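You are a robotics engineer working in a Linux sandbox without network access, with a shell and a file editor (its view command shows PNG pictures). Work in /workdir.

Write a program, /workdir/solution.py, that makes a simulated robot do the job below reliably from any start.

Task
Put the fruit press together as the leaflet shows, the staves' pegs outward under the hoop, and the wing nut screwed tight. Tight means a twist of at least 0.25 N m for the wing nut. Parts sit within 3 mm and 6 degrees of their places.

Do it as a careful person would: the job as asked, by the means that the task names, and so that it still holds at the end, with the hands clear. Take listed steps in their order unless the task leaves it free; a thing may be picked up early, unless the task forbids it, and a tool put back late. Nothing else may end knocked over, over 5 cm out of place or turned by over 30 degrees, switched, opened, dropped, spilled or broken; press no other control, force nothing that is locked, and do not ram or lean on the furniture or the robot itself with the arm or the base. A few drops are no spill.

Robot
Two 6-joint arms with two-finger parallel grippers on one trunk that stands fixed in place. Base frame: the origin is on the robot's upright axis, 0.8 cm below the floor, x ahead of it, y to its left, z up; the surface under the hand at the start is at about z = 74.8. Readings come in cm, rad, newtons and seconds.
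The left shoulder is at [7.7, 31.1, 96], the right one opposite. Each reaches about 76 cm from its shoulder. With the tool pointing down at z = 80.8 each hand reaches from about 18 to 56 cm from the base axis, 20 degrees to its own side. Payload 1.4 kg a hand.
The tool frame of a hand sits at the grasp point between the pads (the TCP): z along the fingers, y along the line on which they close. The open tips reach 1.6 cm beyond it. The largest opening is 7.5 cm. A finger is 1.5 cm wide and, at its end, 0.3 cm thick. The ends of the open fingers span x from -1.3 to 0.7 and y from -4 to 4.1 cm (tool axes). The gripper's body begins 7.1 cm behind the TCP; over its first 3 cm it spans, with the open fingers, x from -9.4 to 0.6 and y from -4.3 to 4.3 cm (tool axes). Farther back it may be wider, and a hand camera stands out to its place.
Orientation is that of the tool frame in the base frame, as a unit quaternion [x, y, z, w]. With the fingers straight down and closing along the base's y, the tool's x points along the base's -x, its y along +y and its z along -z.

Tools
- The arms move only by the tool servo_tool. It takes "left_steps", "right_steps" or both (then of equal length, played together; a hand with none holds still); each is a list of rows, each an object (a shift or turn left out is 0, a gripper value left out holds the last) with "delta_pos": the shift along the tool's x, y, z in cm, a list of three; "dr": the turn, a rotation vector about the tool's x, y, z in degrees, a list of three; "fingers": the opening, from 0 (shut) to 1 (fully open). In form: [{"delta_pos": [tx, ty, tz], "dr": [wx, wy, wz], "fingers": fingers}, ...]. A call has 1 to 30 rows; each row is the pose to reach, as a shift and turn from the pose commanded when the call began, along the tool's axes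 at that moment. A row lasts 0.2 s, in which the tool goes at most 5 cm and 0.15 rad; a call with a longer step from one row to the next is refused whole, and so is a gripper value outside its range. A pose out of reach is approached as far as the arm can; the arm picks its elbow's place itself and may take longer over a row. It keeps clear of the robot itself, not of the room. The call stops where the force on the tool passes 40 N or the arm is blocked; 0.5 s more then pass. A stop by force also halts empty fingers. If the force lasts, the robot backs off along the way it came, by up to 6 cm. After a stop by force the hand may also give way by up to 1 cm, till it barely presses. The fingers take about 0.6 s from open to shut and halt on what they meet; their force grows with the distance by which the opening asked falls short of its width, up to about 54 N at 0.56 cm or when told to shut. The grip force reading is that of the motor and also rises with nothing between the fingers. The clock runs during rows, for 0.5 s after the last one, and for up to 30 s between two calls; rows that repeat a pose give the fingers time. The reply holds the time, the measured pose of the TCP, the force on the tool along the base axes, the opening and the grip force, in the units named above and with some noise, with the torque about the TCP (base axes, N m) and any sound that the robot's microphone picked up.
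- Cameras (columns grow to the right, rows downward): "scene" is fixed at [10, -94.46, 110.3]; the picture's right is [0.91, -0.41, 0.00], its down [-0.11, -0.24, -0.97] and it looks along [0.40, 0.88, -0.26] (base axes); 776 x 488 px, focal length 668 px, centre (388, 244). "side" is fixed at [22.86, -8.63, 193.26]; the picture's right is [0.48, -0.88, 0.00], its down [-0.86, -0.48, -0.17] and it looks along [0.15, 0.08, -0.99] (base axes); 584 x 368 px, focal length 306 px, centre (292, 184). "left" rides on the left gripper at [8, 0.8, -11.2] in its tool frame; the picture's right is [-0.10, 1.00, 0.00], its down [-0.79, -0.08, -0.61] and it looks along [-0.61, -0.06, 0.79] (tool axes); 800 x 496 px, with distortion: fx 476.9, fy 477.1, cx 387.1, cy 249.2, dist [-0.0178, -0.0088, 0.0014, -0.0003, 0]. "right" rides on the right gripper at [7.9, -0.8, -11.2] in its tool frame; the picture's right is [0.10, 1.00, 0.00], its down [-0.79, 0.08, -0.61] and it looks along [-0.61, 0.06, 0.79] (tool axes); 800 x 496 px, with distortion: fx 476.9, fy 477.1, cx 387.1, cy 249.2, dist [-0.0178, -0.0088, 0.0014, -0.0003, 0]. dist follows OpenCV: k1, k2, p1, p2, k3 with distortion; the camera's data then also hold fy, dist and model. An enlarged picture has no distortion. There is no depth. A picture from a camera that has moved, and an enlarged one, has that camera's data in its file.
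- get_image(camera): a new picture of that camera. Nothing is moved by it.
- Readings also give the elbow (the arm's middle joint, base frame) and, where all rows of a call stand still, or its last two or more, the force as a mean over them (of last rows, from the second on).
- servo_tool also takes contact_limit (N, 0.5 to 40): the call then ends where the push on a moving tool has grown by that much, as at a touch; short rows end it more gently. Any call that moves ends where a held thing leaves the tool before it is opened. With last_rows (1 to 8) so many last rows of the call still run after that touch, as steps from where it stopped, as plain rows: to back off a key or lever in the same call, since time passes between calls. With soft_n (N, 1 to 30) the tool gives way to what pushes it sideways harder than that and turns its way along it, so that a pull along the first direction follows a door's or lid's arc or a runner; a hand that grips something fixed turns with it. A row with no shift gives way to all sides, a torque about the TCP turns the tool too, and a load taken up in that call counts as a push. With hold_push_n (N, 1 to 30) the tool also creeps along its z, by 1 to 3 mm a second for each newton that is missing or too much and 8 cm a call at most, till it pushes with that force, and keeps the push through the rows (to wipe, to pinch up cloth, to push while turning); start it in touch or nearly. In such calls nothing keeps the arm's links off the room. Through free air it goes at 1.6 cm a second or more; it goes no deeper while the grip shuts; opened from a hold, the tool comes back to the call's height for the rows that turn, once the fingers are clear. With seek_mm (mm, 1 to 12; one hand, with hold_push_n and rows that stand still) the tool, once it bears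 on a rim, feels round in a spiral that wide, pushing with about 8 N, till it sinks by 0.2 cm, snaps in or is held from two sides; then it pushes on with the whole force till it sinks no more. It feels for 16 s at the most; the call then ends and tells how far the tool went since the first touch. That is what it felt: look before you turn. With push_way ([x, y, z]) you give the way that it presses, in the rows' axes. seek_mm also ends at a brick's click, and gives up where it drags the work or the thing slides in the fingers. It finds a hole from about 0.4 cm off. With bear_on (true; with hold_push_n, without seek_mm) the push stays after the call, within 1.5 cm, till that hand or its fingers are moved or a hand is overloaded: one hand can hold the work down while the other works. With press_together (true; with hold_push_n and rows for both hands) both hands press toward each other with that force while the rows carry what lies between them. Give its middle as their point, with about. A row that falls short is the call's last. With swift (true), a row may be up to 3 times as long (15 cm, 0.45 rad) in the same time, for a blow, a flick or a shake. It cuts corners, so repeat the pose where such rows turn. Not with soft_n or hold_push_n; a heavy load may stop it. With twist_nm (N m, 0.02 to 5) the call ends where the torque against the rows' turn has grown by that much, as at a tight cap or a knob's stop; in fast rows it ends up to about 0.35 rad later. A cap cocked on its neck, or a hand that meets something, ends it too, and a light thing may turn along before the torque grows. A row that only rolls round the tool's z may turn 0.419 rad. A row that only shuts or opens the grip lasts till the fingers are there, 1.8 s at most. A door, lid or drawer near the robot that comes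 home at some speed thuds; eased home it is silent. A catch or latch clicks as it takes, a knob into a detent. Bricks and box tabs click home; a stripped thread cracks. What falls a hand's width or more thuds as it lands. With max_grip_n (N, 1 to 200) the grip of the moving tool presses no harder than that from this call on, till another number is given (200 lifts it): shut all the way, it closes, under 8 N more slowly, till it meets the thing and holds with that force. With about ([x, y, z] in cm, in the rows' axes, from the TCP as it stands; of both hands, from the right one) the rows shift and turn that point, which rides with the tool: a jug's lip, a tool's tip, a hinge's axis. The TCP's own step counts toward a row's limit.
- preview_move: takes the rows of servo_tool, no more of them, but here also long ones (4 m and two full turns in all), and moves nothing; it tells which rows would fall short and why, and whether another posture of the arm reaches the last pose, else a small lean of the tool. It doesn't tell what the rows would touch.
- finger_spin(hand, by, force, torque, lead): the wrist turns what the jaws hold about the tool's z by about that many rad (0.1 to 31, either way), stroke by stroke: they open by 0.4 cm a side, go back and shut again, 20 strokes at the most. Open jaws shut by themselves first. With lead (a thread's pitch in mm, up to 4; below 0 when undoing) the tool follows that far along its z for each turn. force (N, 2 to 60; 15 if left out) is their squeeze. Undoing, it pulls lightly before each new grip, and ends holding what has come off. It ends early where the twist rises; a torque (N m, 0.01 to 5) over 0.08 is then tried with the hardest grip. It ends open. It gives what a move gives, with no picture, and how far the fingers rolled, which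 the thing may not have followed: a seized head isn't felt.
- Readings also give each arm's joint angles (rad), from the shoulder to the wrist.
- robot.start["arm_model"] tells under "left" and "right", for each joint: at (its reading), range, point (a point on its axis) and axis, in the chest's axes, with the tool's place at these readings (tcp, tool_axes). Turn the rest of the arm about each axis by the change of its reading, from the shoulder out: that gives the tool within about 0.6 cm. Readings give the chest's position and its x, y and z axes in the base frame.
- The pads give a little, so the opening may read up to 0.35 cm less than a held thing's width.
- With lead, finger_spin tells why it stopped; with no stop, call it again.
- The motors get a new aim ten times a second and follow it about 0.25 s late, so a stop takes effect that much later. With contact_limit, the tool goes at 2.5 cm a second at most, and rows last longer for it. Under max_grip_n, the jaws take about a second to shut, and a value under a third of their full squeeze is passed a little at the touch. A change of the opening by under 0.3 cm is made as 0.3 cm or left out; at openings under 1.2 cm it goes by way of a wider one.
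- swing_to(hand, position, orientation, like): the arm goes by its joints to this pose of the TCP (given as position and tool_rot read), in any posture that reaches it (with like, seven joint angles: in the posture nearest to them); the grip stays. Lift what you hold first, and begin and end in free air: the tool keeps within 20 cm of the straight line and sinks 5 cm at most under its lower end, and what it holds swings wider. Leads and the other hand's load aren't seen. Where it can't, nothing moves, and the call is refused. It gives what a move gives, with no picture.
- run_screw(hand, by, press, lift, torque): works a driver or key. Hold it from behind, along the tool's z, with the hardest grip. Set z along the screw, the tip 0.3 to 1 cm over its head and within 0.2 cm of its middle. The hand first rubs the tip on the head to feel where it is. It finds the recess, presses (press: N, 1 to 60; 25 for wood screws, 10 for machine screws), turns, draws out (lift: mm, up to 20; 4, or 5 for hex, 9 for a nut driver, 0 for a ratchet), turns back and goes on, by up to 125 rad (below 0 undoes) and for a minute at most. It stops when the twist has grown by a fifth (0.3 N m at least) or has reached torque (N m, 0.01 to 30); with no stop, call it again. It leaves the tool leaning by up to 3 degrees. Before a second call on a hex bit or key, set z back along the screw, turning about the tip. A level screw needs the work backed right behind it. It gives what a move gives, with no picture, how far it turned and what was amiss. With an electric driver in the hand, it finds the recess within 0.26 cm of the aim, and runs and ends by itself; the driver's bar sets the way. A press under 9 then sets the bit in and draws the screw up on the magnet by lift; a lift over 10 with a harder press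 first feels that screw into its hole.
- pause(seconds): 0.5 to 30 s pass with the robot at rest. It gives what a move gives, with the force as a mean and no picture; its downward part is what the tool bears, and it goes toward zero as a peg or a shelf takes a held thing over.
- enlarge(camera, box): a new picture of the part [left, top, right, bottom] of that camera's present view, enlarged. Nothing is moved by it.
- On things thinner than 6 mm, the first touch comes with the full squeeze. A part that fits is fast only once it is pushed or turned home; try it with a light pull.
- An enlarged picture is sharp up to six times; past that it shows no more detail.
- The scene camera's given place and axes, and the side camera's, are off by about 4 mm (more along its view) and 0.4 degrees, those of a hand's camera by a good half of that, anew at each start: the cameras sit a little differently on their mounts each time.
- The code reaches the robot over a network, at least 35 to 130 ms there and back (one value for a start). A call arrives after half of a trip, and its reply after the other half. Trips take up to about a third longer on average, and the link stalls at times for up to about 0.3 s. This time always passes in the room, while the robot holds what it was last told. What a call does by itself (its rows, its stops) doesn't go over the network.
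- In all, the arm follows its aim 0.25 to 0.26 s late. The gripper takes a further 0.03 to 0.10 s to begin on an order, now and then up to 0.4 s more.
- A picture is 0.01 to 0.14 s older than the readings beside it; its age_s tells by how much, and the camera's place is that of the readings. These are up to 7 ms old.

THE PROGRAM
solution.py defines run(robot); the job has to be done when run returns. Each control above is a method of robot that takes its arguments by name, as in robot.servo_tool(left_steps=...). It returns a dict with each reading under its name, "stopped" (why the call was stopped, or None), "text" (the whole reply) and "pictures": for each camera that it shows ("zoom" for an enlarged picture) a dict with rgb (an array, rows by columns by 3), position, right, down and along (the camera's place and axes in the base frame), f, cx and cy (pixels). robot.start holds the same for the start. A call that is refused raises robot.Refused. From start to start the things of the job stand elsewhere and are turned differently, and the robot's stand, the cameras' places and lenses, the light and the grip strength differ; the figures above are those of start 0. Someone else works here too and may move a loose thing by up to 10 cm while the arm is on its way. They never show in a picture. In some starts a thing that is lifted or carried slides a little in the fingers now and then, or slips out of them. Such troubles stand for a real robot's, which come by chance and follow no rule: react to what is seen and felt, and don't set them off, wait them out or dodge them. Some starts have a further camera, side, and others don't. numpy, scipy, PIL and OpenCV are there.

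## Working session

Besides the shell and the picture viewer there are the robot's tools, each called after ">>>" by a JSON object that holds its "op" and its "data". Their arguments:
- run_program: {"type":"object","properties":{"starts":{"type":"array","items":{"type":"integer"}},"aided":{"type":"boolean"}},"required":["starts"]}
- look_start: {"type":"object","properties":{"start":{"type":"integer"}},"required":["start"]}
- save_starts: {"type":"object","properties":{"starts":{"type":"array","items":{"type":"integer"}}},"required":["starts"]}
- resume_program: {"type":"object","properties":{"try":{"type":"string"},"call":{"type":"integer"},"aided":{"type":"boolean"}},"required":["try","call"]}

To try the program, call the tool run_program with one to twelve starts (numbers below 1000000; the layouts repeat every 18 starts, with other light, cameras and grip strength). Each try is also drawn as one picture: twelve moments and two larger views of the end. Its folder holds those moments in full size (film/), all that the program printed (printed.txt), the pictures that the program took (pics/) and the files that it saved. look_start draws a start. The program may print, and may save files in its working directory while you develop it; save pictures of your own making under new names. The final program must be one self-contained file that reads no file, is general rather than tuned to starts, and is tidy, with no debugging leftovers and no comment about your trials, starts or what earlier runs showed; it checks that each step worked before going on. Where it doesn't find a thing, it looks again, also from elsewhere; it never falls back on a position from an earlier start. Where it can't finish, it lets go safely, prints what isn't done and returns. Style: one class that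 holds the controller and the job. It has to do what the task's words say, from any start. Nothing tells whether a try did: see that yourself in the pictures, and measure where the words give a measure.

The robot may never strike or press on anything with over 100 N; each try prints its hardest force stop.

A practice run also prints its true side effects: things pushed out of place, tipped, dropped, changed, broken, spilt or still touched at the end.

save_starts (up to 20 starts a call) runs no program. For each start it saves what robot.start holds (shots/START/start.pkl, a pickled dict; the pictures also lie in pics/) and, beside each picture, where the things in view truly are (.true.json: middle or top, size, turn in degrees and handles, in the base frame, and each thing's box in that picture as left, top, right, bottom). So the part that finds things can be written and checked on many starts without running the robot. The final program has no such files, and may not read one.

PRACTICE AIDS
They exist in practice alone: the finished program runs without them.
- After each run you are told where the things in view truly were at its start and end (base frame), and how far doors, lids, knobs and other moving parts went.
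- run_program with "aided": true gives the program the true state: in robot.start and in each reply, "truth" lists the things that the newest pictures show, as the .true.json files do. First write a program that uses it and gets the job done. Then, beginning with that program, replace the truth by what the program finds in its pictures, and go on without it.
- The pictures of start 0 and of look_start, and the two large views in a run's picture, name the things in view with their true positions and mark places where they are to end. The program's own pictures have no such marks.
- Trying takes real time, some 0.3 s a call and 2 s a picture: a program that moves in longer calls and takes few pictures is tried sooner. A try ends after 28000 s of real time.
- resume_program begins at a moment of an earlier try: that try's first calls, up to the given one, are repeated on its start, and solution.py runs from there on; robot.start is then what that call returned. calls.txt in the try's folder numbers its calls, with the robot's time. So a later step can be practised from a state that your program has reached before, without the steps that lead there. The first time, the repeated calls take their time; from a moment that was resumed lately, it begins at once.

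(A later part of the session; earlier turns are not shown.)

```bash
cd /workdir && cat src/f_state.py src/h_find.py
```

```text
class Press:
    """The controller and the job."""

    # ------------------------------------------------------------ what is known

    def __init__(self, robot):
        self.robot, self.reply = robot, robot.start
        self.chance = np.random.default_rng(0)
        self.nodes, self.things, self.cameras = [], [], {}
        self.doubt = np.zeros((0, 0))
        self.chest = pose(robot.start["chest position"], np.array(robot.start["chest axes"]).T)
        self.arms = [self.make_arm("left", -1), self.make_arm("right", 1)]
        for name, picture in robot.start["pictures"].items():
            if name not in self.cameras:
                self.cameras[name] = self.add(raised(camera_pose(picture), -TABLE_HEIGHT), None,
                                              [0.6] * 3 + [0.008] * 3)
        heights = [node.slot.start + 2 for node in self.nodes
                   if node.parent is None and node.local.ndim == 2]
        self.doubt[np.ix_(heights, heights)] += 0.8 ** 2
        self.trunk = SimpleNamespace(pose=self.arms[0].base.local, kind=make_kind(
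            "trunk", BLACK, [box(*TRUNK, BLACK)], [block(*np.add(TRUNK, both(1)))], spacing=5))
        self.table_tones = dict.fromkeys(self.cameras, np.array([2.96, -0.15, -0.23], np.float32))
        for kind in [PAN, RACK, LEAFLET, DRILLED, HOOP, DISC, NUT] + [PLATE, BLOCK] * 2 + [STAVE] * 8:
            self.things.append(self.add(np.eye(4), None, np.ones(6), kind=kind, lost=True, fit=None,
                                        unseen=0, fumbled=0, peg=0, leeway=0.72))
        self.pan, self.table = self.things[0], np.zeros(CELLS[:2])
        self.middle = (CORNER + CELL * CELLS / 2) * (1, 1, 0)
        self.space = self.middle + FIRST_SPACE
        self.read(robot.start)

    def make_arm(self, name, side):
        """An arm, with the ways in which it may truly stand otherwise than it reads."""
        start = self.robot.start
        chain = make_chain(start["arm_model"][name])
        arm = SimpleNamespace(
            name=name, side=side, chain=chain, joints=chain.at, command=chain.at, in_step=True,
            gap=-1.0, load=None, links=[], force=np.zeros(3), friction=np.outer((-1, 1), FRICTION),
            base=self.add(raised(self.chest, -TABLE_HEIGHT), None, [0.8, 0.5, 0.5, 0.008, 0.015, 0.008]),
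            offsets=self.add(np.zeros(6), None, [0.012] * 3 + [0.045] * 3),
            flex=self.add(np.array([0, 0.04, 0.1, 0.4, 0.5, 0]) * DEG, None,
                          np.array([0.001, 0.04, 0.08, 0.3, 0.4, 0.1]) * DEG),
            play=self.add(np.zeros(6), None, PLAY))
        for link, begin, end, radius in chain.rods:
            span = -0.8 * radius, length(end - begin) + 0.8 * radius
            kind = make_kind("link", BLACK, [lathe([(radius, z) for z in span], 8, BLACK)],
                             [column(radius, span)], spacing=3)
            arm.links.append(SimpleNamespace(kind=kind, link=link,
                                             local=facing(begin, end - begin, (0.3, 0.5, 0.8))))
        mount = inverse(self.reading(start, name)) @ camera_pose(start["pictures"][name])
        arm.camera = self.cameras[name] = self.add(mount, arm, [0.2] * 3 + [0.004] * 3)
        return arm

    def add(self, local, parent, spread, **more):
        """Adds six unknowns to the filter: a pose against a parent, or a plain vector."""
        first = len(self.doubt)
        node = SimpleNamespace(local=local, parent=parent, slot=slice(first, first + 6), **more)
        self.nodes.append(node)
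        self.doubt = np.pad(self.doubt, (0, 6))
        self.loosen(node, spread)
        return node

    def loosen(self, node, spread, about=None):
        """Allows that a node has moved by about so much; it turns about a point of its parent."""
        shifts = np.diag(spread) if about is None else lever(node.local[:3, 3] - about) * spread
        self.doubt[node.slot, node.slot] += shifts @ shifts.T

    def attach(self, thing, parent, frame, spread):
        """Starts afresh on a thing: it is at frame and moves with parent."""
        self.doubt[thing.slot], self.doubt[:, thing.slot] = 0, 0
        thing.parent, thing.unseen = parent, 0
        thing.local = frame if parent is None else inverse(parent.pose) @ frame
        self.loosen(thing, spread)
        self.locate(thing)

    def locate(self, node):
        """Works out a node's pose, and how that depends on the unknowns."""
        frame, node.slopes = np.eye(4), np.zeros((6, len(self.doubt)))
        if node.parent is not None:
            frame = node.parent.pose
            node.slopes = lever(frame[:3, :3] @ node.local[:3, 3]) @ node.parent.slopes
        node.slopes[:, node.slot] = np.kron(np.eye(2), frame[:3, :3])
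        node.pose = frame @ node.local

    def bend(self, arm, joints):
        """By how much the joints truly stand beyond their readings."""
        return arm.offsets.local + arm.play.local + arm.flex.local * weight_torques(arm.chain, joints)

    def refresh(self):
        for arm in self.arms:
            self.locate(arm.base)
            base, joints = arm.base.pose, arm.joints + self.bend(arm, arm.joints)
            moves = base @ link_moves(arm.chain, joints)
            arm.pose = moves[5] @ arm.chain.tool
            for link in arm.links:
                link.pose = moves[link.link] @ link.local
            by_joint = np.kron(np.eye(2), base[:3, :3]) @ jacobian(arm.chain, joints)
            arm.slopes = lever(arm.pose[:3, 3] - base[:3, 3]) @ arm.base.slopes
            arm.slopes[:, arm.offsets.slot] = arm.slopes[:, arm.play.slot] = by_joint
            arm.slopes[:, arm.flex.slot] = by_joint * weight_torques(arm.chain, arm.joints)
        for node in [*self.cameras.values(), *self.things]:
            self.locate(node)

    @staticmethod
    def reading(reply, name):
        return pose(reply[name + "_position"],
                    Rotation.from_quat(reply[name + "_tool_rot"]).as_matrix())

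    def read(self, reply):
        """Takes over the readings of a reply."""
        self.reply = reply
        for arm in self.arms:
            joints = backward(arm.chain, inverse(self.chest) @ self.reading(reply, arm.name))
            kept, arm.joints = np.exp(-np.abs(joints - arm.joints).max() / 0.6), joints
            arm.play.local = arm.play.local * kept
            self.doubt[arm.play.slot] *= kept
            self.doubt[:, arm.play.slot] *= kept
            self.loosen(arm.play, PLAY * np.sqrt(1 - kept ** 2))
            if abs(reply[arm.name + "_width"] - arm.gap) > 0.015:
                arm.gap = reply[arm.name + "_width"]
                arm.kind = SimpleNamespace(shape=gripper_shape(arm.gap, arm.side), size=15,
                                           blocks=HAND_BLOCKS)
        self.refresh()

    def of_kind(self, kind):
        return [thing for thing in self.things if thing.kind is kind]

    def known(self):
        """The things whose places are known."""
        return [thing for thing in self.things
                if not thing.lost and not (thing.parent is self.pan and self.pan.lost)]

    def scenery(self, *left_out):
        """All that may stand in the way, the robot included."""
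        things = self.known() + [self.trunk]
        things += [body for arm in self.arms if not among(arm, left_out) for body in [arm] + arm.links]
        return [thing for thing in things if not among(thing, left_out)]

    # ------------------------------------------------------------ seeing

    def in_front_of(self, camera, *left_out):
        return self.scenery(camera.parent, *left_out) + [camera.parent] * bool(camera.parent)

    def view_of(self, name, picture):
        view = make_view(picture)
        tone = table_tone(view.image)
        if tone is not None:
            self.table_tones[name] = tone
        return self.posed(altered(view, camera=self.cameras[name], table=self.table_tones[name],
                                  reply=self.reply))

    def posed(self, view):
        """Notes in a view where its camera and the robot's links are."""
        view.pose = view.camera.pose
        view.robot = [altered(body) for body in self.in_front_of(view.camera, *self.things)]
        return view

    def picture(self, name):
        return self.view_of(name, self.robot.get_image(camera=name)["pictures"][name])

    def close_up(self, name, point, height):
        """An enlarged view, some cm high, about a point; None where the camera can't see that."""
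        whole = self.robot.start["pictures"][name]
        size = np.array(whole["rgb"].shape[1::-1])
        lens = SimpleNamespace(pose=self.cameras[name].pose, f=whole["f"], size=size,
                               centre=np.array([whole["cx"], whole["cy"]]))
        pixel, depth = project(lens, point)
        if depth < 5 or not inside(lens, pixel):
            return None
        half = size * np.clip(height * lens.f / depth / size[1], 1 / 6, 0.9) / 2
        middle = np.clip(pixel, half, size - half)
        window = np.rint(np.r_[middle - half, middle + half]).astype(int).tolist()
        return self.view_of(name, self.robot.enlarge(camera=name, box=window)["pictures"]["zoom"])

    def draw(self, view, *left_out):
        view.pose = view.camera.pose
        return render(view, self.in_front_of(view.camera, *left_out), blank(view))

    def against(self, thing, camera):
        """The doubt about a thing's pose against a camera, and how it is tied to the unknowns."""
        slopes = thing.slopes - lever(thing.pose[:3, 3] - camera.pose[:3, 3]) @ camera.slopes
        return slopes @ self.doubt @ slopes.T + np.diag([1e-4] * 3 + [1e-7] * 3), self.doubt @ slopes.T

    def match(self, view, thing, edges):
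        """Fits a thing's edges in a view, as far off as the filter allows."""
        view.pose = view.camera.pose
        doubt, ties = self.against(thing, view.camera)
        return altered(fit_edges(view, thing.pose, edges, doubt), doubt=doubt, ties=ties)

    def learn(self, fit):
        """The filter's update for a fit."""
        gain = fit.ties @ inverse(np.eye(6) + fit.information @ fit.doubt)
        change, settled = gain @ fit.pull, gain @ fit.information @ fit.ties.T
        self.doubt -= (settled + settled.T) / 2
        for node in self.nodes:
            step = change[node.slot]
            node.local = nudged(node.local, step) if node.local.ndim == 2 else node.local + step
        self.refresh()

    def observe(self, view, last=None):
        """Learns from all that shows in a view. Each thing gets its fit, or None if it is hidden."""
        for rough in (True, True, False):
            drawing, fits = self.draw(view), []
            shown = [(thing, visible_edges(view, drawing, thing)) for thing in self.known()]
            shown.sort(key=lambda pair: (pair[0] is last, -len(pair[1].points)))
            before = self.doubt.copy()
            for thing, edges in shown:
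                thing.fit = self.match(view, thing, edges) if len(edges.points) > 20 else None
                if thing.fit and thing.fit.support > FOUND:
                    self.learn(thing.fit)
                    fits.append(length(thing.fit.step[:3]) + 4 * length(thing.fit.step[3:]))
            if not rough or max(fits, default=0) < 0.5:
                break
            self.doubt += 0.15 * (before - self.doubt)
        for thing, _ in shown:
            if thing.fit and thing.fit.weight > 0.15:
                thing.unseen = thing.unseen + 1 if thing.fit.support < 0.3 else 0
        self.posed(view)
        self.note("   fits", [(t.kind.name[:3], round(float(t.fit.support), 2), round(float(t.fit.weight), 2)) for t, _ in shown if t.fit and t.parent is None and (t is self.pan or t.fit.support < 0.5)], level=3)  # DEV
        self.debug(view)  # DEV

    # ------------------------------------------------------------ finding

    def prepare(self, views, *left_out):
        """Draws into views all that is known, so that a search attends to the rest."""
        known = [thing for thing in self.known() if not among(thing, left_out)]
        for view in views:
            view.drawing = render(view, view.robot + known, blank(view))

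    def guesses(self, kind, views, stances, spread, count, hunches=()):
        """Likely poses of a kind in prepared views, the best first, each with the views it is in."""
        top = np.nanmin([np.max([apply(stance, kind.outline)[:, 2] for stance in stances]) + 1, 16])
        volume, guesses = volume_of(kind.stuff, views, self.table > -12, top), []
        for frame in [*hunches, *guesses_for(kind, volume, stances, count)]:
            near = [chosen for guess, chosen in guesses if apart(guess.pose, frame)[0] < 3]
            chosen = near[0] if near else best_views(SimpleNamespace(kind=kind, pose=frame), views, 5)
            guesses.append((try_out(kind, frame, chosen, spread), chosen))
        return sorted(guesses, key=lambda pair: -pair[0].merit)

    def search(self, kind, views, stances, hunches=()):
        """Looks in views for the lost things of a kind: anywhere in these stances, and at hunches."""
        lost = [thing for thing in self.of_kind(kind) if thing.lost]
        if not lost:
            return
        self.prepare(views)
        anyhow, wanted = np.isnan(stances[0][2, 3]), len(lost)
        spread = np.diag([0.6] * 3 + [0.15] * 3 if anyhow else
                         [0.7, 0.7, 0.3, 0.02, 0.02, min(0.25, 1.2 / kind.size)])
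        for guess, chosen in self.guesses(kind, views, stances, spread, 3 * wanted + 6 + 14 * anyhow, hunches):
            self.note("  guess", kind.name, guess.pose[:3, 3].round(1), round(heading(guess.pose[:, 0]) / DEG), guess.pose[2, :3].round(1), round(guess.support, 2), round(guess.merit, 2), level=2)  # DEV
            if lost and 0.38 < guess.support < 0.7 and self.has_room(guess):
                guess = try_around(kind, guess.pose, chosen, spread)
                self.note("  guess better", kind.name, guess.pose[:3, 3].round(1), round(heading(guess.pose[:, 0]) / DEG), guess.pose[2, :3].round(1), round(guess.support, 2), round(guess.merit, 2), level=2)  # DEV
            if lost and guess.support > FOUND and guess.merit > 0.08 and self.has_room(guess):
                thing = lost.pop(0)
                self.attach(thing, self.pan if self.in_pan(guess) else None, guess.pose, spread.diagonal() / 2)
                thing.lost, thing.peg = False, 0
                thing.support = guess.support, guess.merit  # DEV
        if len(lost) < wanted:
            self.search(kind, views, stances, hunches)

    def doubled(self, thing):
        return any(other is not thing and not other.lost and apart(thing.pose, other.pose)[0] < 1.8
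                   for other in self.of_kind(thing.kind))

    def has_room(self, guess):
        others = self.scenery(*self.arms)
        sunk = apply(guess.pose, guess.kind.outline)[:, 2].min() < -0.8
        return not (sunk or self.doubled(guess) or any(overlaps(guess, other) for other in others))

    def turns_of(self, thing, views, count):
        """Fits of a thing turned to some directions, beginning with its present one."""
        self.prepare(views, thing)
        views, spread = best_views(thing, views, 8 // count + 5), np.diag([0.3, 0.3, 0.2, 0.02, 0.02, 0.15])
        return [try_out(thing.kind, thing.pose @ turn(angle), views, spread) for angle in circle(count)]

    def check_spout(self, views):
        """Tells from views which way the pan's spout points."""
        pan, best = self.pan, max(self.turns_of(self.pan, views, 16), key=lambda guess: guess.merit)
        pan.local = pan.local @ turn(heading((inverse(pan.pose) @ best.pose)[:, 0]))
        self.loosen(pan, [0, 0, 0, 0, 0, 0.05])
        self.refresh()

    def check_peg(self, stave, views):
        """Weighs up on which side views show a stave's peg, and turns the stave round if need be."""
        own, other = self.turns_of(stave, views, 2)
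        stave.peg = min(stave.peg, 1) + own.peg - other.peg
        self.note("  peg", round(own.peg, 2), round(other.peg, 2), round(stave.peg, 2), level=int(stave.peg > 0))  # DEV
        if stave.peg < 0:
            stave.local, stave.peg = stave.local @ turn(np.pi), -stave.peg
            self.refresh()

    def find_fingers(self, arm, view):
        """Learns from the fingers' outline how a camera sits on its hand."""
        edges = visible_edges(view, self.draw(view), arm)
        keep = ~edges.own.all(1) & (edges.points[:, 2] > -4.6)
        fit = self.match(view, arm, altered(edges, **{
            key: getattr(edges, key)[keep] for key in ("points", "across", "stuffs", "own")}))
        self.note("  fingers", arm.name, round(fit.support, 2), arm.camera.local[:3, 3].round(2), level=2)  # DEV
        if fit.support > FOUND:
            self.learn(fit)

    def find_pan(self, view):
        """Finds the pan in a view, however far off it was thought to be. Tells if it is known."""
        pan = self.pan
        self.observe(view)
        if not pan.lost and (not pan.fit or pan.fit.support > 0.65):
            return True
        self.prepare([view], pan)
        spread = np.diag([1, 1, 0.7, 0.05, 0.05, 0.25])
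        guesses = [try_around(PAN, guess.pose, [view], spread)
                   for guess, _ in self.guesses(PAN, [view], turned_round(PAN.rests, 5), spread, 9)[:2]]
        guess = max(guesses, key=lambda guess: guess.merit, default=None)
        self.note("  pan guess", guess and (guess.pose[:3, 3].round(1), round(guess.support, 2)), pan.pose[:3, 3].round(1))  # DEV
        if guess and guess.support > FOUND:
            if pan.lost:
                self.attach(pan, None, pose(guess.pose[:3, 3] * (1, 1, 0)), [3, 3, 0.01, 0.001, 0.001, 0])
                pan.lost = False
            self.take_over(view, guess.pose)
            self.observe(view)
        return not pan.lost

    def take_over(self, view, frame):
        """Learns that a view shows the pan at frame: the camera is off, or the pan has been moved."""
        pan, rough = self.pan, np.diag([4.0] * 3 + [0] * 3)
        step = np.r_[frame[:3, 3] - pan.pose[:3, 3], 0, 0, 0]
        if step @ np.linalg.solve(np.eye(6) + rough @ self.against(pan, view.camera)[0], rough @ step) > 12:
            self.loosen(pan, [5, 5, 0, 0, 0, 0])
        pan.local = pan.local @ turn((heading((inverse(pan.pose) @ frame)[:, 0]) + np.pi / 8)
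                                     % (np.pi / 4) - np.pi / 8)
        self.loosen(pan, [0, 0, 0, 0, 0, 0.15])
        doubt, ties = self.against(pan, view.camera)
        self.learn(SimpleNamespace(information=rough, pull=rough @ step, doubt=doubt, ties=ties))

    def circle_round(self, arm, point, count):
        """Views of a point from several postures, one after the other."""
        self.park(self.other(arm))
        earlier = []
        for _ in range(count):
            yield self.look(arm, point, earlier)
            earlier.append(arm.joints)

    def sweep(self, arm, earlier=()):
        """Views of an arm's half of the table, each of what the views before it show least."""
        self.park(self.other(arm))
        spots = SPOTS + 4 * UP
        ahead, aside, _ = np.moveaxis(spots - self.middle, -1, 0)
        wanted = 4.0 * (np.abs(ahead + 2) < 24) * (np.abs(arm.side * aside + 30) < 30) * (spots[..., 0] > 16)
        for _ in range(12):
            self.prepare(earlier)
            wanted = np.maximum(wanted - sum(in_sight(view, spots)[1] for view in earlier), 0)
            lack = ndimage.gaussian_filter(wanted ** 2, 6 / CELL, mode="constant")
            if lack.max() < 0.5:
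                break
            spot = spots.reshape(-1, 3)[lack.argmax()]
            wanted -= 0.5 * (length(spots - spot) < 8)
            earlier = [self.look(arm, spot + self.chance.uniform(-2, 2, 3), [arm.joints])]
            self.note("  sweep", arm.name, spot[:2].round(), lack.max().round(1), level=2)  # DEV
            yield from earlier

    def from_outside(self, points):
        """Views of points by the cameras that stand in the room."""
        for name in sorted(self.cameras.keys() - {arm.name for arm in self.arms}):
            yield from filter(None, (self.close_up(name, point, 32) for point in points))

    def observed(self, views):
        result = []
        for view in views:
            self.observe(view)
            result.append(view)
        return result

    def review(self, views):
        """Goes over views again, for the sake of the things that were found in them."""
        now = self.reply
        for view in views:
            self.read(view.reply)
            self.observe(view)
        self.read(now)

    def overview(self):
        for arm in self.arms:
            self.park(arm)
        return self.observed(self.from_outside([self.middle + (0, y, 4) for y in (0, -32, 32)]))

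    def survey(self):
        """Learns the arms' errors on the pan, then finds all other things."""
        pan, start = self.pan, self.robot.start["pictures"]
        for arm in self.arms:
            self.find_fingers(arm, self.view_of(arm.name, start[arm.name]))
        first = (self.view_of(name, start[name]) for name in ("scene", "side") if name in start)
        if not any(map(self.find_pan, itertools.chain(first, *map(self.sweep, self.arms)))):
            raise Stuck("the pan can't be found")
        self.middle, views = pan.pose[:3, 3], []
        self.space = self.middle + FIRST_SPACE
        for arm in self.arms[::-1]:
            for view in self.circle_round(arm, apply(pan.pose, UP * 4), 5):
                self.find_fingers(arm, view)
                self.find_pan(view)
                if not views:
                    self.check_spout([view])
                views.append(view)
        for arm in self.arms:
            views += self.observed(self.sweep(arm, views))
        views += self.overview()
        self.check_spout(views)
        self.review(views)
        self.prepare(views)
        self.table = table_top(views)
        self.keep("survey", views)  # DEV
        for kind in (RACK, LEAFLET, STAVE, DRILLED, BLOCK, PLATE, HOOP, DISC, NUT, RACK):
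            self.search(kind, views, turned_round(kind.rests[:1], kind.size))
        self.review(views)
        for stave in self.of_kind(STAVE):
            self.check_peg(stave, views)
        edges = SPOTS[0, self.table[cell_of(self.middle)[0]] > -1, 1]
        self.space[0, 1:] = min(self.space[0, 1], *edges), -0.4
        self.space[1, 1] = max(self.space[1, 1], *edges)

    def find_lost(self):
        """Finds the parts that aren't where they were thought. Tells whether there were any."""
        parts = [thing for thing in self.things if len(thing.kind.grips.gaps)]
        for part in parts:
            steady = part.parent is None or part.parent is self.pan and not self.pan.unseen
            part.lost |= steady and (part.unseen > 1 + bool(part.parent) or self.doubled(part))
        lost = [part for part in parts if part.lost]
        for part in lost:
            if part.lost:
                self.find_again(part)
        return bool(lost)

    def find_again(self, thing):
        """Looks for a lost part around its last place, then from elsewhere and all over."""
        kind, arm, point, views = thing.kind, self.nearer_arm(thing.pose), thing.pose[:3, 3] * (1, 1, 0.3), []
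        self.note("LOOK FOR", kind.name, point.round(), thing.unseen, level=0)  # DEV
        tours = [self.circle_round(arm, point, 3), self.circle_round(self.other(arm), point, 2)]
        for tour in tours * bool(point.any()) + [self.sweep(arm), self.sweep(self.other(arm))]:
            views += self.observed(tour) + self.observed(self.from_outside([point]))
            self.keep("look", views)  # DEV
            hunches = [thing.pose @ turn(angle) for angle in circle(16 if kind is NUT else 2)]
            self.search(kind, views, turned_round(kind.rests, kind.size), hunches * bool(thing.parent))
            self.search(kind, views, ANYHOW, hunches[:1])
            if not thing.lost:
                self.review(best_views(thing, views, 4))
                if kind is STAVE:
                    self.check_peg(thing, views)
                self.note("  found", thing.pose[:3, 3].round(1), thing.pose[2, :3].round(2), np.round(thing.support, 2), level=0)  # DEV
                return
        raise Stuck(f"a {kind.name} can't be found")
```

```bash
cd /workdir && cat src/k_job.py src/z_run.py
```

```text
    # ------------------------------------------------------------ the steps

    def sits(self, thing, seat):
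        """Tells whether a part is in a seat; one that has just been put there is judged strictly."""
        step = self.offset(thing, seat) / thing.leeway
        return not thing.lost and length(step[:3]) < 0.3 and length(step[3:]) < 6 * DEG

    def unseated(self, seats):
        return [part for part in self.of_kind(seats[0].kind)
                if not any(self.sits(part, seat) for seat in seats)]

    def in_pan(self, thing):
        return length((thing.pose - self.pan.pose)[:2, 3]) < 10 and thing.pose[2, 3] > FLOOR

    def site_of(self, seat, pan):
        lowest = seat.local[2, 3] - seat.kind.rests[0][2, 3]
        height = seat.depth if any(seat.entry) else SPINDLE_TOP - lowest + 0.4
        site = over(pan @ seat.local, seat.entry, height + 1.2)
        if seat.kind is NUT:
            site[0] = site[0] @ turn(-FIRST_STROKE)
        return site

    def deliver(self, parts, goals):
        """Does the next carry of one of some parts. Gives it, if the part now hangs over a goal."""
        if self.find_lost():
            return None
        carry = self.best_carry(parts, goals)
        if not carry:
            self.free_up(parts[self.chance.integers(len(parts))], goals)
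        elif self.fetch(carry):
            if carry.goal is not None:
                return carry
            self.put_down(carry)
        return None

    def clear_away(self, thing, frames):
        """Does the next carry that gets a part well away from some places."""
        zones = [SimpleNamespace(pose=frame, kind=altered(PAN, blocks=[column(15, both(20))]))
                 for frame in frames]
        carry = self.deliver([thing], self.free_sites(thing, zones) or self.free_sites(thing))
        if carry:
            self.put_down(carry)

    def free_up(self, thing, goals):
        """For a part that can't be taken as it stands: clears a neighbour away, or nudges it."""
        for other in self.known():
            if other.kind.mass and other.parent is None and 0 < apart(other.pose, thing.pose)[0] < 25:
                other.lost = True
                helps = self.best_carry([thing], goals)
                other.lost = False
                if helps and self.best_carry([other], self.free_sites(other)):
                    self.clear_away(other, [thing.pose, self.pan.pose])
                    return
        self.nudge(thing)

    def press_hoop(self):
        """Presses the hoop onto the pegs if it hangs on the staves above them. Tells if it did."""
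        hoop = self.of_kind(HOOP)[0]
        step = self.offset(hoop, HOOP_SEATS[0])
        if length(step[:2]) > 0.8 or not 0.1 + 0.03 * hoop.fumbled < step[2] < 2.1 or hoop.fumbled > 6:
            return False
        hoop.fumbled += 1
        push = pressing(hoop)
        for arm in sorted(self.arms, key=lambda arm: length(push.tips[0] - self.foot(arm))):
            path = self.finger_path(arm, hoop, push)
            if path is not None and self.poke(arm, hoop, push, path):
                self.set_gap(arm, FULL_GAP)
                hoop.lost = not self.watch(arm, hoop, DROP, helpers=True)
                self.note("pressed hoop", step[2].round(2), (self.offset(hoop, HOOP_SEATS[0]) * [1, 1, 1, 57, 57, 57]).round(2), level=0)  # DEV
                break
        return True

    def install(self, seats):
        """Does the next carry that gets the parts of a kind into their seats."""
        parts, loose = self.of_kind(seats[0].kind), self.unseated(seats)
        free = [seat for seat in seats if not any(self.sits(part, seat) for part in parts)]
        carry = self.deliver([*filter(self.in_pan, loose)] or loose,
                             [self.site_of(seat, self.pan.pose) for seat in free])
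        if carry and self.insert(carry, free[carry.goal]):
            self.release(carry, self.pan)
            self.note("  LEFT", carry.thing.kind.name, (self.offset(carry.thing, free[carry.goal]) * [1, 1, 1, 57, 57, 57]).round(2))  # DEV

    def build_up(self):
        """Does the leaflet's steps in their order. If one comes undone, the later parts go out again."""
        tries = np.zeros(len(LEAFLET_STEPS))
        while True:
            self.find_lost()
            if self.press_hoop():
                continue
            step = next((k for k, seats in enumerate(LEAFLET_STEPS) if self.unseated(seats)), None)
            if step is None:
                return
            kinds = [seats[0].kind for seats in LEAFLET_STEPS[step:]]
            if not tries[step]: self.keep("before " + kinds[0].name)  # DEV
            tries[step] += 1
            if tries[step] > 15 + 5 * len(self.of_kind(kinds[0])):
                raise Stuck(f"a {kinds[0].name} won't go into its place")
            later = [part for kind in kinds[1:] for part in self.of_kind(kind) if self.in_pan(part)]
            if later:
                self.note("UNDO", later[-1].kind.name, "for", kinds[0].name, level=0)  # DEV
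                self.clear_away(later[-1], [self.pan.pose])
            else:
                self.install(LEAFLET_STEPS[step])

    # ------------------------------------------------------------ the pan

    def seat_costs(self, seat, pans, earlier):
        """For some poses of the pan, how awkward it is to fill a seat after the earlier ones."""
        kind, grips, site = seat.kind, seat.kind.grips, self.site_of(seat, np.eye(4))
        near = pose(self.foot(self.arms[0]) + 27 * X)
        obstacles = [altered(other, pose=near @ other.local) for other in earlier]
        obstacles.append(altered(self.pan, pose=near))
        homes, best = [self.nearer_arm(part.pose) for part in self.of_kind(kind)], 25
        for twin in kind.twins:
            steep = ((site[-1] @ twin @ grips.tools)[:, 2, 2] < -0.8) & (grips.costs < 1)
            crowd = np.where(steep, self.crowding(self.arms[0], seat, near @ site @ twin, steep, obstacles),
                             np.inf)
            for arm in self.arms:
                detour = CARRY_COST * np.mean([home is not arm for home in homes])
                costs = self.reach_costs(arm, pans[:, None] @ site @ twin, altered(grips, costs=crowd))
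                best = np.minimum(best, costs.min(1) + detour)
        return best

    def best_shift(self):
        """By how much the pan should slide so that the arms reach all its seats well."""
        steps = np.arange(-16, 17, 2)
        shifts = np.array([(x, y, 0) for x in steps[steps < 3] for y in steps], float)
        on_table = self.table[cell_of(self.pan.pose[:3, 3] + shifts)[:2]] > 11
        shifts = shifts[on_table | ~shifts.any(1)]
        pans = np.array([pose(shift + 0.5 * X) @ self.pan.pose for shift in shifts])
        costs, earlier = 6 * shifts.any(1) + 0.5 * length(shifts), []
        hands = pans[:, None] @ [raised(seat.local, HOVER) @ FLIPS[0] @ pose(-PAD) for seat in NUT_SEATS]
        turns = [(slack(arm.chain, self.postures(arm, hands)) > 0.05).sum(1) for arm in self.arms]
        costs += 10 * np.maximum(7 - np.max(turns, 0), 0)
        for seats in LEAFLET_STEPS[:-1]:
            costs += sum(self.seat_costs(seat, pans, earlier) for seat in seats)
            earlier = earlier + seats
        for k, shift in enumerate(shifts):
            if shift.any():
                costs[k] += sum(CARRY_COST if thing.kind.mass else np.inf for thing in self.in_the_way(self.pan, sliding(shift)))
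        self.note("pan", self.pan.pose[:2, 3].round(), "shift", shifts[costs.argmin()], costs.min().round(), costs[~shifts.any(1)].round(), level=0)  # DEV
        return shifts[costs.argmin()]

    def drag(self, carry, place):
        """Slides the pan, held by its spindle, to a place; the hand bears some of its weight."""
        arm, pan, pull = carry.arm, self.pan, 9
        first = arm.pose
        goal = first[:3, 3] + (place - pan.pose[:3, 3]) * (1, 1, 0)
        for _ in range(20):
            way = (goal - arm.pose[:3, 3]) * (1, 1, 0)
            if length(way) < 0.8:
                break
            aim = goal - unit(way) * max(length(way) - 2, 0)
            arm.force = pull * unit(way) + 7 * UP
            if not self.follow(arm, self.line(arm, pose(aim, first[:3, :3])), pace=0.4, free=False):
                break
            self.note("  drag", round(pull, 1), (arm.pose[:3, 3] - aim).round(1), round(apart(arm.pose, first)[1] / DEG), self.reply[arm.name + "_contact_force"], arm.gap)  # DEV
            pull = np.clip(pull + 1.5 * (aim - arm.pose[:3, 3]) @ unit(way), 0, 28)
        arm.force = np.zeros(3)
        self.relax(arm)
        self.attach(pan, None, pose(pan.pose[:3, 3] * (1, 1, 0)) @ turn(heading(pan.pose[:, 0])),
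                    [0.6, 0.6, 0.03, 0.002, 0.002, 0.1])
        arm.load = None
        self.set_gap(arm, 4)
        self.follow(arm, self.line(arm, raised(arm.pose, HOVER)), pace=0.4)
        views = []
        for view in self.circle_round(arm, apply(pan.pose, UP * 4), 3):
            self.find_pan(view)
            views.append(view)
        self.check_spout(views)
        self.review(views)

    def draw_pan_near(self):
        """Where the pan is too far off for the work, clears a way and draws it nearer."""
        pan, shift = self.pan, None
        for _ in range(25):
            if self.find_lost() or shift is None:
                shift = self.best_shift()
            if not shift.any():
                return
            way = np.array([pose(part * shift) @ pan.pose for part in (1 / 3, 2 / 3, 1)])
            blocking = [thing for thing in self.in_the_way(self.pan, sliding(shift)) if thing.kind.mass]
            carry = self.plan(pan, [way], [])
            if not blocking and np.isinf(carry.cost):
                blocking = sorted(self.things[3:], key=lambda thing: apart(thing.pose, way[-1])[0])
            if blocking:
                self.clear_away(blocking[0], way)
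            elif self.take(carry):
                self.note("drag", carry.text, level=0)  # DEV
                self.drag(carry, pan.pose[:3, 3] + shift + 0.5 * unit(shift))
                shift = None
        raise Stuck("the pan can't be drawn within reach")

    # ------------------------------------------------------------ the wing nut

    def on_spindle(self, nut, angles=(0,), rise=0.0):
        """The nut's poses set straight on the spindle, screwed on by angles and then raised."""
        local = inverse(self.pan.pose) @ nut.pose
        return np.array([self.pan.pose @ turn(heading(local[:, 0]) - angle)
                         @ pose(UP * (local[2, 3] - PITCH * angle / (2 * np.pi) + rise))
                         for angle in angles])

    def stroke(self, arm, angle, pace):
        """Screws the held nut on, with a light push. Tells whether it ran freely."""
        frames = self.on_spindle(arm.load, np.linspace(0, angle, 14)[1:], -0.2)
        done = self.bring(arm, frames, pace=pace, free=False, twist_nm=0.38)
        self.note("  stroke", round(angle, 2), (difference(inverse(self.pan.pose) @ arm.load.pose, np.eye(4)) * [1, 1, 1, 57, 57, 57]).round(2), "J6 %.2f" % arm.joints[5], self.reply[arm.name + "_contact_force"], self.reply[arm.name + "_moment"], arm.gap)  # DEV
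        return done and self.reply[arm.name + "_moment"][2] < 0.3

    def next_stroke(self, nut):
        """The grip from above with which the nut can be turned farthest."""
        angles, options = np.linspace(0, 3.5, 36), []
        for arm, k in itertools.product(self.arms, np.flatnonzero(NUT.grips.tools[:, 2, 2] < -0.99)):
            grip = NUT.grips.tools[k]
            free = np.min([slack(arm.chain, self.postures(arm, self.on_spindle(nut, angles, rise) @ grip))
                           for rise in (0, HOVER)], 0) > 0.04
            angle = min(angles[1] * np.cumprod(free).sum() - 0.3, np.pi)
            options.append(SimpleNamespace(
                arm=arm, thing=nut, twin=np.eye(4), grip=grip, gap=NUT.grips.gaps[k], angle=angle,
                cost=3 * NUT.grips.costs[k] + 0.02 * apart(arm.pose, nut.pose)[0] - angle))
        return min(options, key=lambda option: option.cost)

    def tighten(self, arm):
        """Twists the held nut on in small steps. Tells whether it has taken the full twist."""
        axis, first = pose(arm.load.local[:3, 3]), arm.pose
        for _ in range(25):
            command = backward(arm.chain, forward(arm.chain, arm.command) @ axis @ turn(0.02) @ inverse(axis))
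            if apart(arm.pose, first)[1] > 0.2 or slack(arm.chain, command[None]) < 0.01 \
                    or not self.play(arm, np.tile(command, (3, 1))):
                break
            self.note("  tighten", arm.joints[5].round(3), (arm.command - arm.joints)[5].round(3), self.reply[arm.name + "_contact_force"], self.reply[arm.name + "_moment"], arm.gap)  # DEV
            if self.reply[arm.name + "_moment"][2] > NUT_TWIST:
                return True
        return False

    def screw_nut(self):
        """Sets the nut on the spindle, runs it down by half turns and tightens it."""
        nut, pan, twists, tight = self.of_kind(NUT)[0], self.pan, 0, False
        for _ in range(60):
            self.find_lost()
            x, y, height = (inverse(pan.pose) @ nut.pose)[:3, 3]
            self.note("nut", (difference(inverse(pan.pose) @ nut.pose, np.eye(4)) * [1, 1, 1, 57, 57, 57]).round(2), tight, level=int(not tight))  # DEV
            if tight and np.hypot(x, y) < 0.5 and height < NUT_HOME + 0.2:
                return
            twists, tight = twists + tight, False
            if twists > 3:
                break
            if np.hypot(x, y) > 0.5 or height > NUT_SEATS[0].local[2, 3] + 0.4:
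                carry = self.deliver([nut], [self.site_of(seat, pan.pose) for seat in NUT_SEATS])
                if not carry or not self.insert(carry, NUT_SEATS[carry.goal]):
                    continue
                self.stroke(carry.arm, FIRST_STROKE, 0.5)
            else:
                carry = self.next_stroke(nut)
                if not self.take(carry):
                    nut.lost = False
                    continue
                if not self.stroke(carry.arm, carry.angle, 1 if height > NUT_HOME + 0.2 else 0.35):
                    tight = self.tighten(carry.arm)
            self.loosen(pan, SHIFT / 5)
            self.release(carry, pan)
        raise Stuck("the wing nut isn't screwed home")

    # ------------------------------------------------------------ the whole job

    def let_go(self):
        """Puts down what the hands hold and takes them out of the way."""
        for arm in sorted(self.arms, key=lambda arm: not arm.load):
            try:
                if arm.load:
                    self.put_aside(arm)
                self.park(arm)
            except (Stuck, self.robot.Refused) as trouble:
                print(f"The {arm.name} hand isn't clear: {trouble}")

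    def work(self):
        try:
            self.survey()
            self.keep("surveyed")  # DEV
            self.draw_pan_near()
            self.build_up()
            self.keep("before nut")  # DEV
            self.screw_nut()
            print("The press is put together and the wing nut is tight.")
        except (Stuck, self.robot.Refused) as trouble:
            self.keep("stuck")  # DEV
            undone = [seats[0].kind.name for seats in LEAFLET_STEPS if self.unseated(seats)]
            print(f"Stopped: {trouble}. Not done: {', '.join(undone + [NUT.name])}.")
        self.let_go()
        self.keep("end")  # DEV


def run(robot):
    Press(robot).work()
```

```bash
cd /workdir && cat tools/devtail.py && ./res
```

```text
# ---------------- development hooks
import sys,os,pickle,time,copy
sys.path.insert(0,'/workdir/tools')
np.set_printoptions(precision=3,suppress=True,linewidth=200)
exec(open('/workdir/tools/devfun.py').read())
_log=open('log.txt','a'); _n=[0]; _tr=[]; _T0=time.time()
def _note(s,*a,level=1):
    line='[%d|%d|%d] '%(s.reply['t'],s.robot.n,_n[0])+' '.join(str(x) for x in a)
    print(line,file=_log,flush=True)
    if level==0: print(line)
def _debug(s,v):
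    os.makedirs('dbg',exist_ok=True); _n[0]+=1
    cv2.imwrite('dbg/%03d.jpg'%_n[0],overlay(s,v),[cv2.IMWRITE_JPEG_QUALITY,80])
def _trace(s,arm,chunk):
    r=s.reply; h=arm.name
    with open('trace.pkl','ab') as f: pickle.dump(dict(h=h,t=r['t'],chunk=chunk,q=arm.joints,F=r.get(h+'_mean force') or r[h+'_contact_force'],M=r[h+'_moment'],w=r[h+'_width'],g=r[h+'_grasp_force'],load=arm.load.kind.name if arm.load else None),f)
Press.note=_note; Press.debug=_debug; Press.trace=_trace; Press.keep=lambda s,*a:None
class Rec:
    """records all replies so that a run can be replayed offline, or fast-forwarded on resume"""
    def __init__(s,robot,replay=None,upto=0):
        s.r=robot; s.n=0; s.Refused=robot.Refused if robot else KeyError; s.old=open(replay,'rb') if replay else None; s.upto=upto
        s.f=open('rec.pkl','wb') if robot else None
        s.start=s.load()[2] if replay else robot.start; s.save('start',{},s.start); s.truth=s.start.get('truth')
    def load(s):
        n,k,r=pickle.load(s.old)
        if isinstance(r,dict):
            for p in r.get('pictures',{}).values(): p['rgb']=cv2.imdecode(p['rgb'],1)
        return n,k,r
    def save(s,n,k,r):
        if not s.f: return
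        if isinstance(r,dict): r={**r,'pictures':{c:{**p,'rgb':cv2.imencode('.png',np.asarray(p['rgb']))[1]} for c,p in (r.get('pictures') or {}).items()}}
        pickle.dump((n,k,r),s.f); s.f.flush()
    def __getattr__(s,name):
        def f(**k):
            if time.time()-_T0>3000: raise TimeoutError('watchdog')
            if s.old and s.n<s.upto:
                n,k0,r=s.load(); assert n==name,(s.n,n,name)
            else:
                try: r=getattr(s.r,name)(**k)
                except s.Refused as e: r=str(e)
            s.n+=1; s.save(name,k,r)
            if isinstance(r,str): raise s.Refused(r)
            return r
        return f
def run(robot):
    P=Press(Rec(robot))
    try: (experiment if 'experiment' in globals() else Press.work)(P)
    except Exception:
        import traceback; P.note(traceback.format_exc()[-500:],level=0)
    finally: P.note('END real',round(time.time()-_T0),'cpu',round(time.process_time()),level=0)
_KINDS=[PAN,PLATE,BLOCK,DRILLED,STAVE,HOOP,DISC,NUT,RACK,LEAFLET]
class _Pk(pickle.Pickler):
    def persistent_id(s,o): return next((k.name for k in _KINDS if k is o),None) if type(o) is SimpleNamespace else None
class _Up(pickle.Unpickler):
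    def persistent_load(s,n): return next(k for k in _KINDS if k.name==n)
def _keep(s,name,extra=None):
    if name=='survey': return
    if name=='look': extra=[altered(v,drawing=None) for v in extra]
    os.makedirs('st',exist_ok=True)
    with open('st/%d.pkl'%s.robot.n,'wb') as f: _Pk(f).dump(({k:v for k,v in vars(s).items() if k!='robot' and not callable(v)},extra))
    s.note('CHECKPOINT',name,s.robot.n)
Press.keep=_keep
def resume(P,path):
    d,extra=_Up(open(path,'rb')).load(); vars(P).update(d); return extra
if 'RESUME' in open('/workdir/tmp/resume.txt').read():
    def run(robot):
        _,folder,n=open('/workdir/tmp/resume.txt').read().split()
        R=Rec(robot); R.n=int(n); now=R.start
        R.start=Rec(None,'/workdir/runs/%s/rec.pkl'%folder).start; R.f.seek(0); R.f.truncate(); R.save('start',{},R.start)
        P=Press(R); P.extra=resume(P,'/workdir/runs/%s/st/%s.pkl'%(folder,n))
        print('resumed',[np.subtract(now[h+'_position'],P.reply[h+'_position']).round(2) for h in('left','right')] if 'left_position' in now else 'pic')
        try: resumed(P)
        except Exception:
            import traceback; P.note(traceback.format_exc()[-500:],level=0)
        finally: P.note('END real',round(time.time()-_T0),'cpu',round(time.process_time()),level=0)
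2427 lines
```

```bash
cd /workdir && sed -i 's/_T0>3000/_T0>4500/' tools/devtail.py && ./res
```

```text
2427 lines
```

>>> {"op": "run_program", "data": {"starts": [96,98]}}

```text
start 96: the program ran to its end; ended at 1103 s after 687 calls; force stops 0; side effects: none; picture: runs/030_start96/film.png
truly, at the start (base frame, cm): press pan middle [35.0, -1.5, 80.9], turned -17.0 degrees; oak stave middle [24.1, 22.1, 78.4], turned 81.0 degrees; oak stave middle [38.3, 46.0, 78.4], turned -40.0 degrees; oak stave middle [57.5, 4.0, 78.4], turned -78.0 degrees; oak stave middle [27.3, 32.5, 78.4], turned -51.0 degrees; oak stave middle [53.6, 20.1, 78.4], turned 132.0 degrees; oak stave middle [52.1, 11.2, 78.4], turned 118.0 degrees; oak stave middle [60.0, 14.9, 78.4], turned 46.0 degrees; oak stave middle [45.8, 18.7, 78.4], turned -130.0 degrees; steel hoop middle [56.6, 37.8, 74.2], turned -99.0 degrees; half plate middle [56.1, -7.0, 75.2], turned 39.0 degrees; beech block middle [31.7, -19.3, 75.4], turned 59.0 degrees; half plate middle [33.5, -35.5, 75.2], turned -61.0 degrees; beech block middle [51.3, -17.9, 75.4], turned -130.0 degrees; drilled block middle [47.0, -42.5, 75.2], turned -33.0 degrees; iron disc middle [60.3, -18.8, 74.0], turned 169.0 degrees
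truly, at the end (base frame, cm): press pan middle [33.1, -1.1, 80.9], turned -15.0 degrees; oak stave middle [38.9, 3.3, 81.4], turned 119.0 degrees; oak stave middle [28.0, -2.9, 81.4], turned -60.0 degrees; oak stave middle [30.4, 5.6, 81.4], turned -151.0 degrees; oak stave middle [31.8, -5.9, 81.4], turned -15.0 degrees; oak stave middle [39.5, -1.6, 81.4], turned 74.0 degrees; oak stave middle [35.1, 6.2, 81.4], turned 164.0 degrees; oak stave middle [27.4, 1.8, 81.4], turned -105.0 degrees; oak stave middle [36.6, -5.3, 81.4], turned 30.0 degrees; steel hoop middle [33.2, -30.5, 74.2], turned 0.0 degrees; half plate middle [32.8, -2.4, 78.2], turned 164.0 degrees; beech block middle [35.3, -0.4, 79.8], turned 164.0 degrees; half plate middle [34.0, 2.6, 78.2], turned -15.0 degrees; beech block middle [31.6, 0.6, 79.8], turned -16.0 degrees; drilled block middle [33.4, 0.1, 83.6], turned -16.0 degrees; iron disc middle [60.3, -18.8, 74.0], turned 169.0 degrees
[119|73|116]   peg -0.04 1.18 -1.21
[119|73|116] pan [35. -0.] shift [-2.  0.  0.] 27.0 [31.]
[159|79|117] drag [('l', [35.0, -0.0], 50, 1.2), ('l', [33.0, -0.0], 50, 1.2)]
[183|91|123] pan [34.  0.] shift [0. 0. 0.] 20.0 [20.]
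[772|490|257] MISSED stave
[972|620|301] pressed hoop 0.22 [-0.69  0.13  0.14 -1.07 -2.43  0.38]
[972|620|301] LOOK FOR stave [39. -1.  2.] 4
[992|630|309]   peg 0.08 1.0 -0.92
[992|630|309]   found [40.4  0.9  8.4] [-0.62  0.12  0.78] [0.81 0.86]
[1020|643|315] pressed hoop 0.13 [-0.62  0.07  0.11  0.14 -0.63  1.32]
[1020|643|315] UNDO hoop for stave
Stopped: no hand can get the stave to its place. Not done: stave, hoop, disc, wing nut.
[1102|687|328] END real 1262 cpu 102

start 98: the program ran to its end; ended at 1378 s after 803 calls; force stops 0; side effects: none; picture: runs/030_start98/film.png
truly, at the start (base frame, cm): press pan middle [46.3, 0.8, 81.3], turned -87.0 degrees; oak stave middle [56.7, 16.9, 78.8], turned -84.0 degrees; oak stave middle [66.1, 25.1, 78.8], turned -40.0 degrees; oak stave middle [28.9, 29.1, 78.8], turned 109.0 degrees; oak stave middle [30.8, 8.3, 78.8], turned 173.0 degrees; oak stave middle [47.4, 15.9, 78.8], turned -40.0 degrees; oak stave middle [72.2, 31.0, 78.8], turned -96.0 degrees; oak stave middle [34.2, 51.1, 78.8], turned 154.0 degrees; oak stave middle [38.8, 17.7, 78.8], turned 163.0 degrees; steel hoop middle [49.3, 37.2, 74.6], turned 110.0 degrees; half plate middle [28.1, -2.2, 75.6], turned 131.0 degrees; beech block middle [39.6, -18.9, 75.8], turned 168.0 degrees; half plate middle [38.3, -34.8, 75.6], turned -87.0 degrees; beech block middle [61.6, -2.4, 75.8], turned 2.0 degrees; drilled block middle [52.9, -18.3, 75.6], turned -71.0 degrees; iron disc middle [58.4, -37.7, 74.4], turned 8.0 degrees
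truly, at the end (base frame, cm): press pan middle [36.7, -3.4, 81.3], turned -115.0 degrees; oak stave middle [40.1, -9.8, 81.8], turned 20.0 degrees; oak stave middle [32.1, -6.1, 81.8], turned -70.0 degrees; oak stave middle [43.7, -6.5, 81.8], turned 65.0 degrees; oak stave middle [43.9, -1.7, 81.8], turned 110.0 degrees; oak stave middle [35.4, -9.5, 81.8], turned -25.0 degrees; oak stave middle [32.2, -1.3, 81.8], turned -115.0 degrees; oak stave middle [35.8, 2.0, 81.8], turned -160.0 degrees; oak stave middle [40.6, 1.9, 81.8], turned 155.0 degrees; steel hoop middle [38.0, -3.9, 84.7], turned -114.0 degrees; half plate middle [35.6, -2.8, 78.6], turned 66.0 degrees; beech block middle [38.8, -2.1, 80.2], turned 66.0 degrees; half plate middle [40.3, -4.9, 78.6], turned -115.0 degrees; beech block middle [37.2, -5.5, 80.2], turned 66.0 degrees; drilled block middle [37.8, -3.9, 84.0], turned 65.0 degrees; iron disc middle [37.9, -4.0, 86.4], turned -180.0 degrees
[130|69|104] pan [47.  1.] shift [-10.  -4.   0.] 40.0 [173.]
[196|89|109] drag [('r', [47.0, 1.0], 50, 1.2), ('r', [37.0, -3.0], 50, 1.2)]
[234|107|116] pan [37. -4.] shift [0. 0. 0.] 26.0 [26.]
[1359|789|336] STOPPED stopped in row 20 (right hand): the torque grew by the amount asked; the commanded pose is now the measured one [] [0.67 0.71 1.2  1.18 1.54 0.24]
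[1370|800|339] nut [  0.02  -0.01  14.69  -0.05  -0.09 -19.21] True
The press is put together and the wing nut is tight.
[1378|803|339] END real 1795 cpu 108
```

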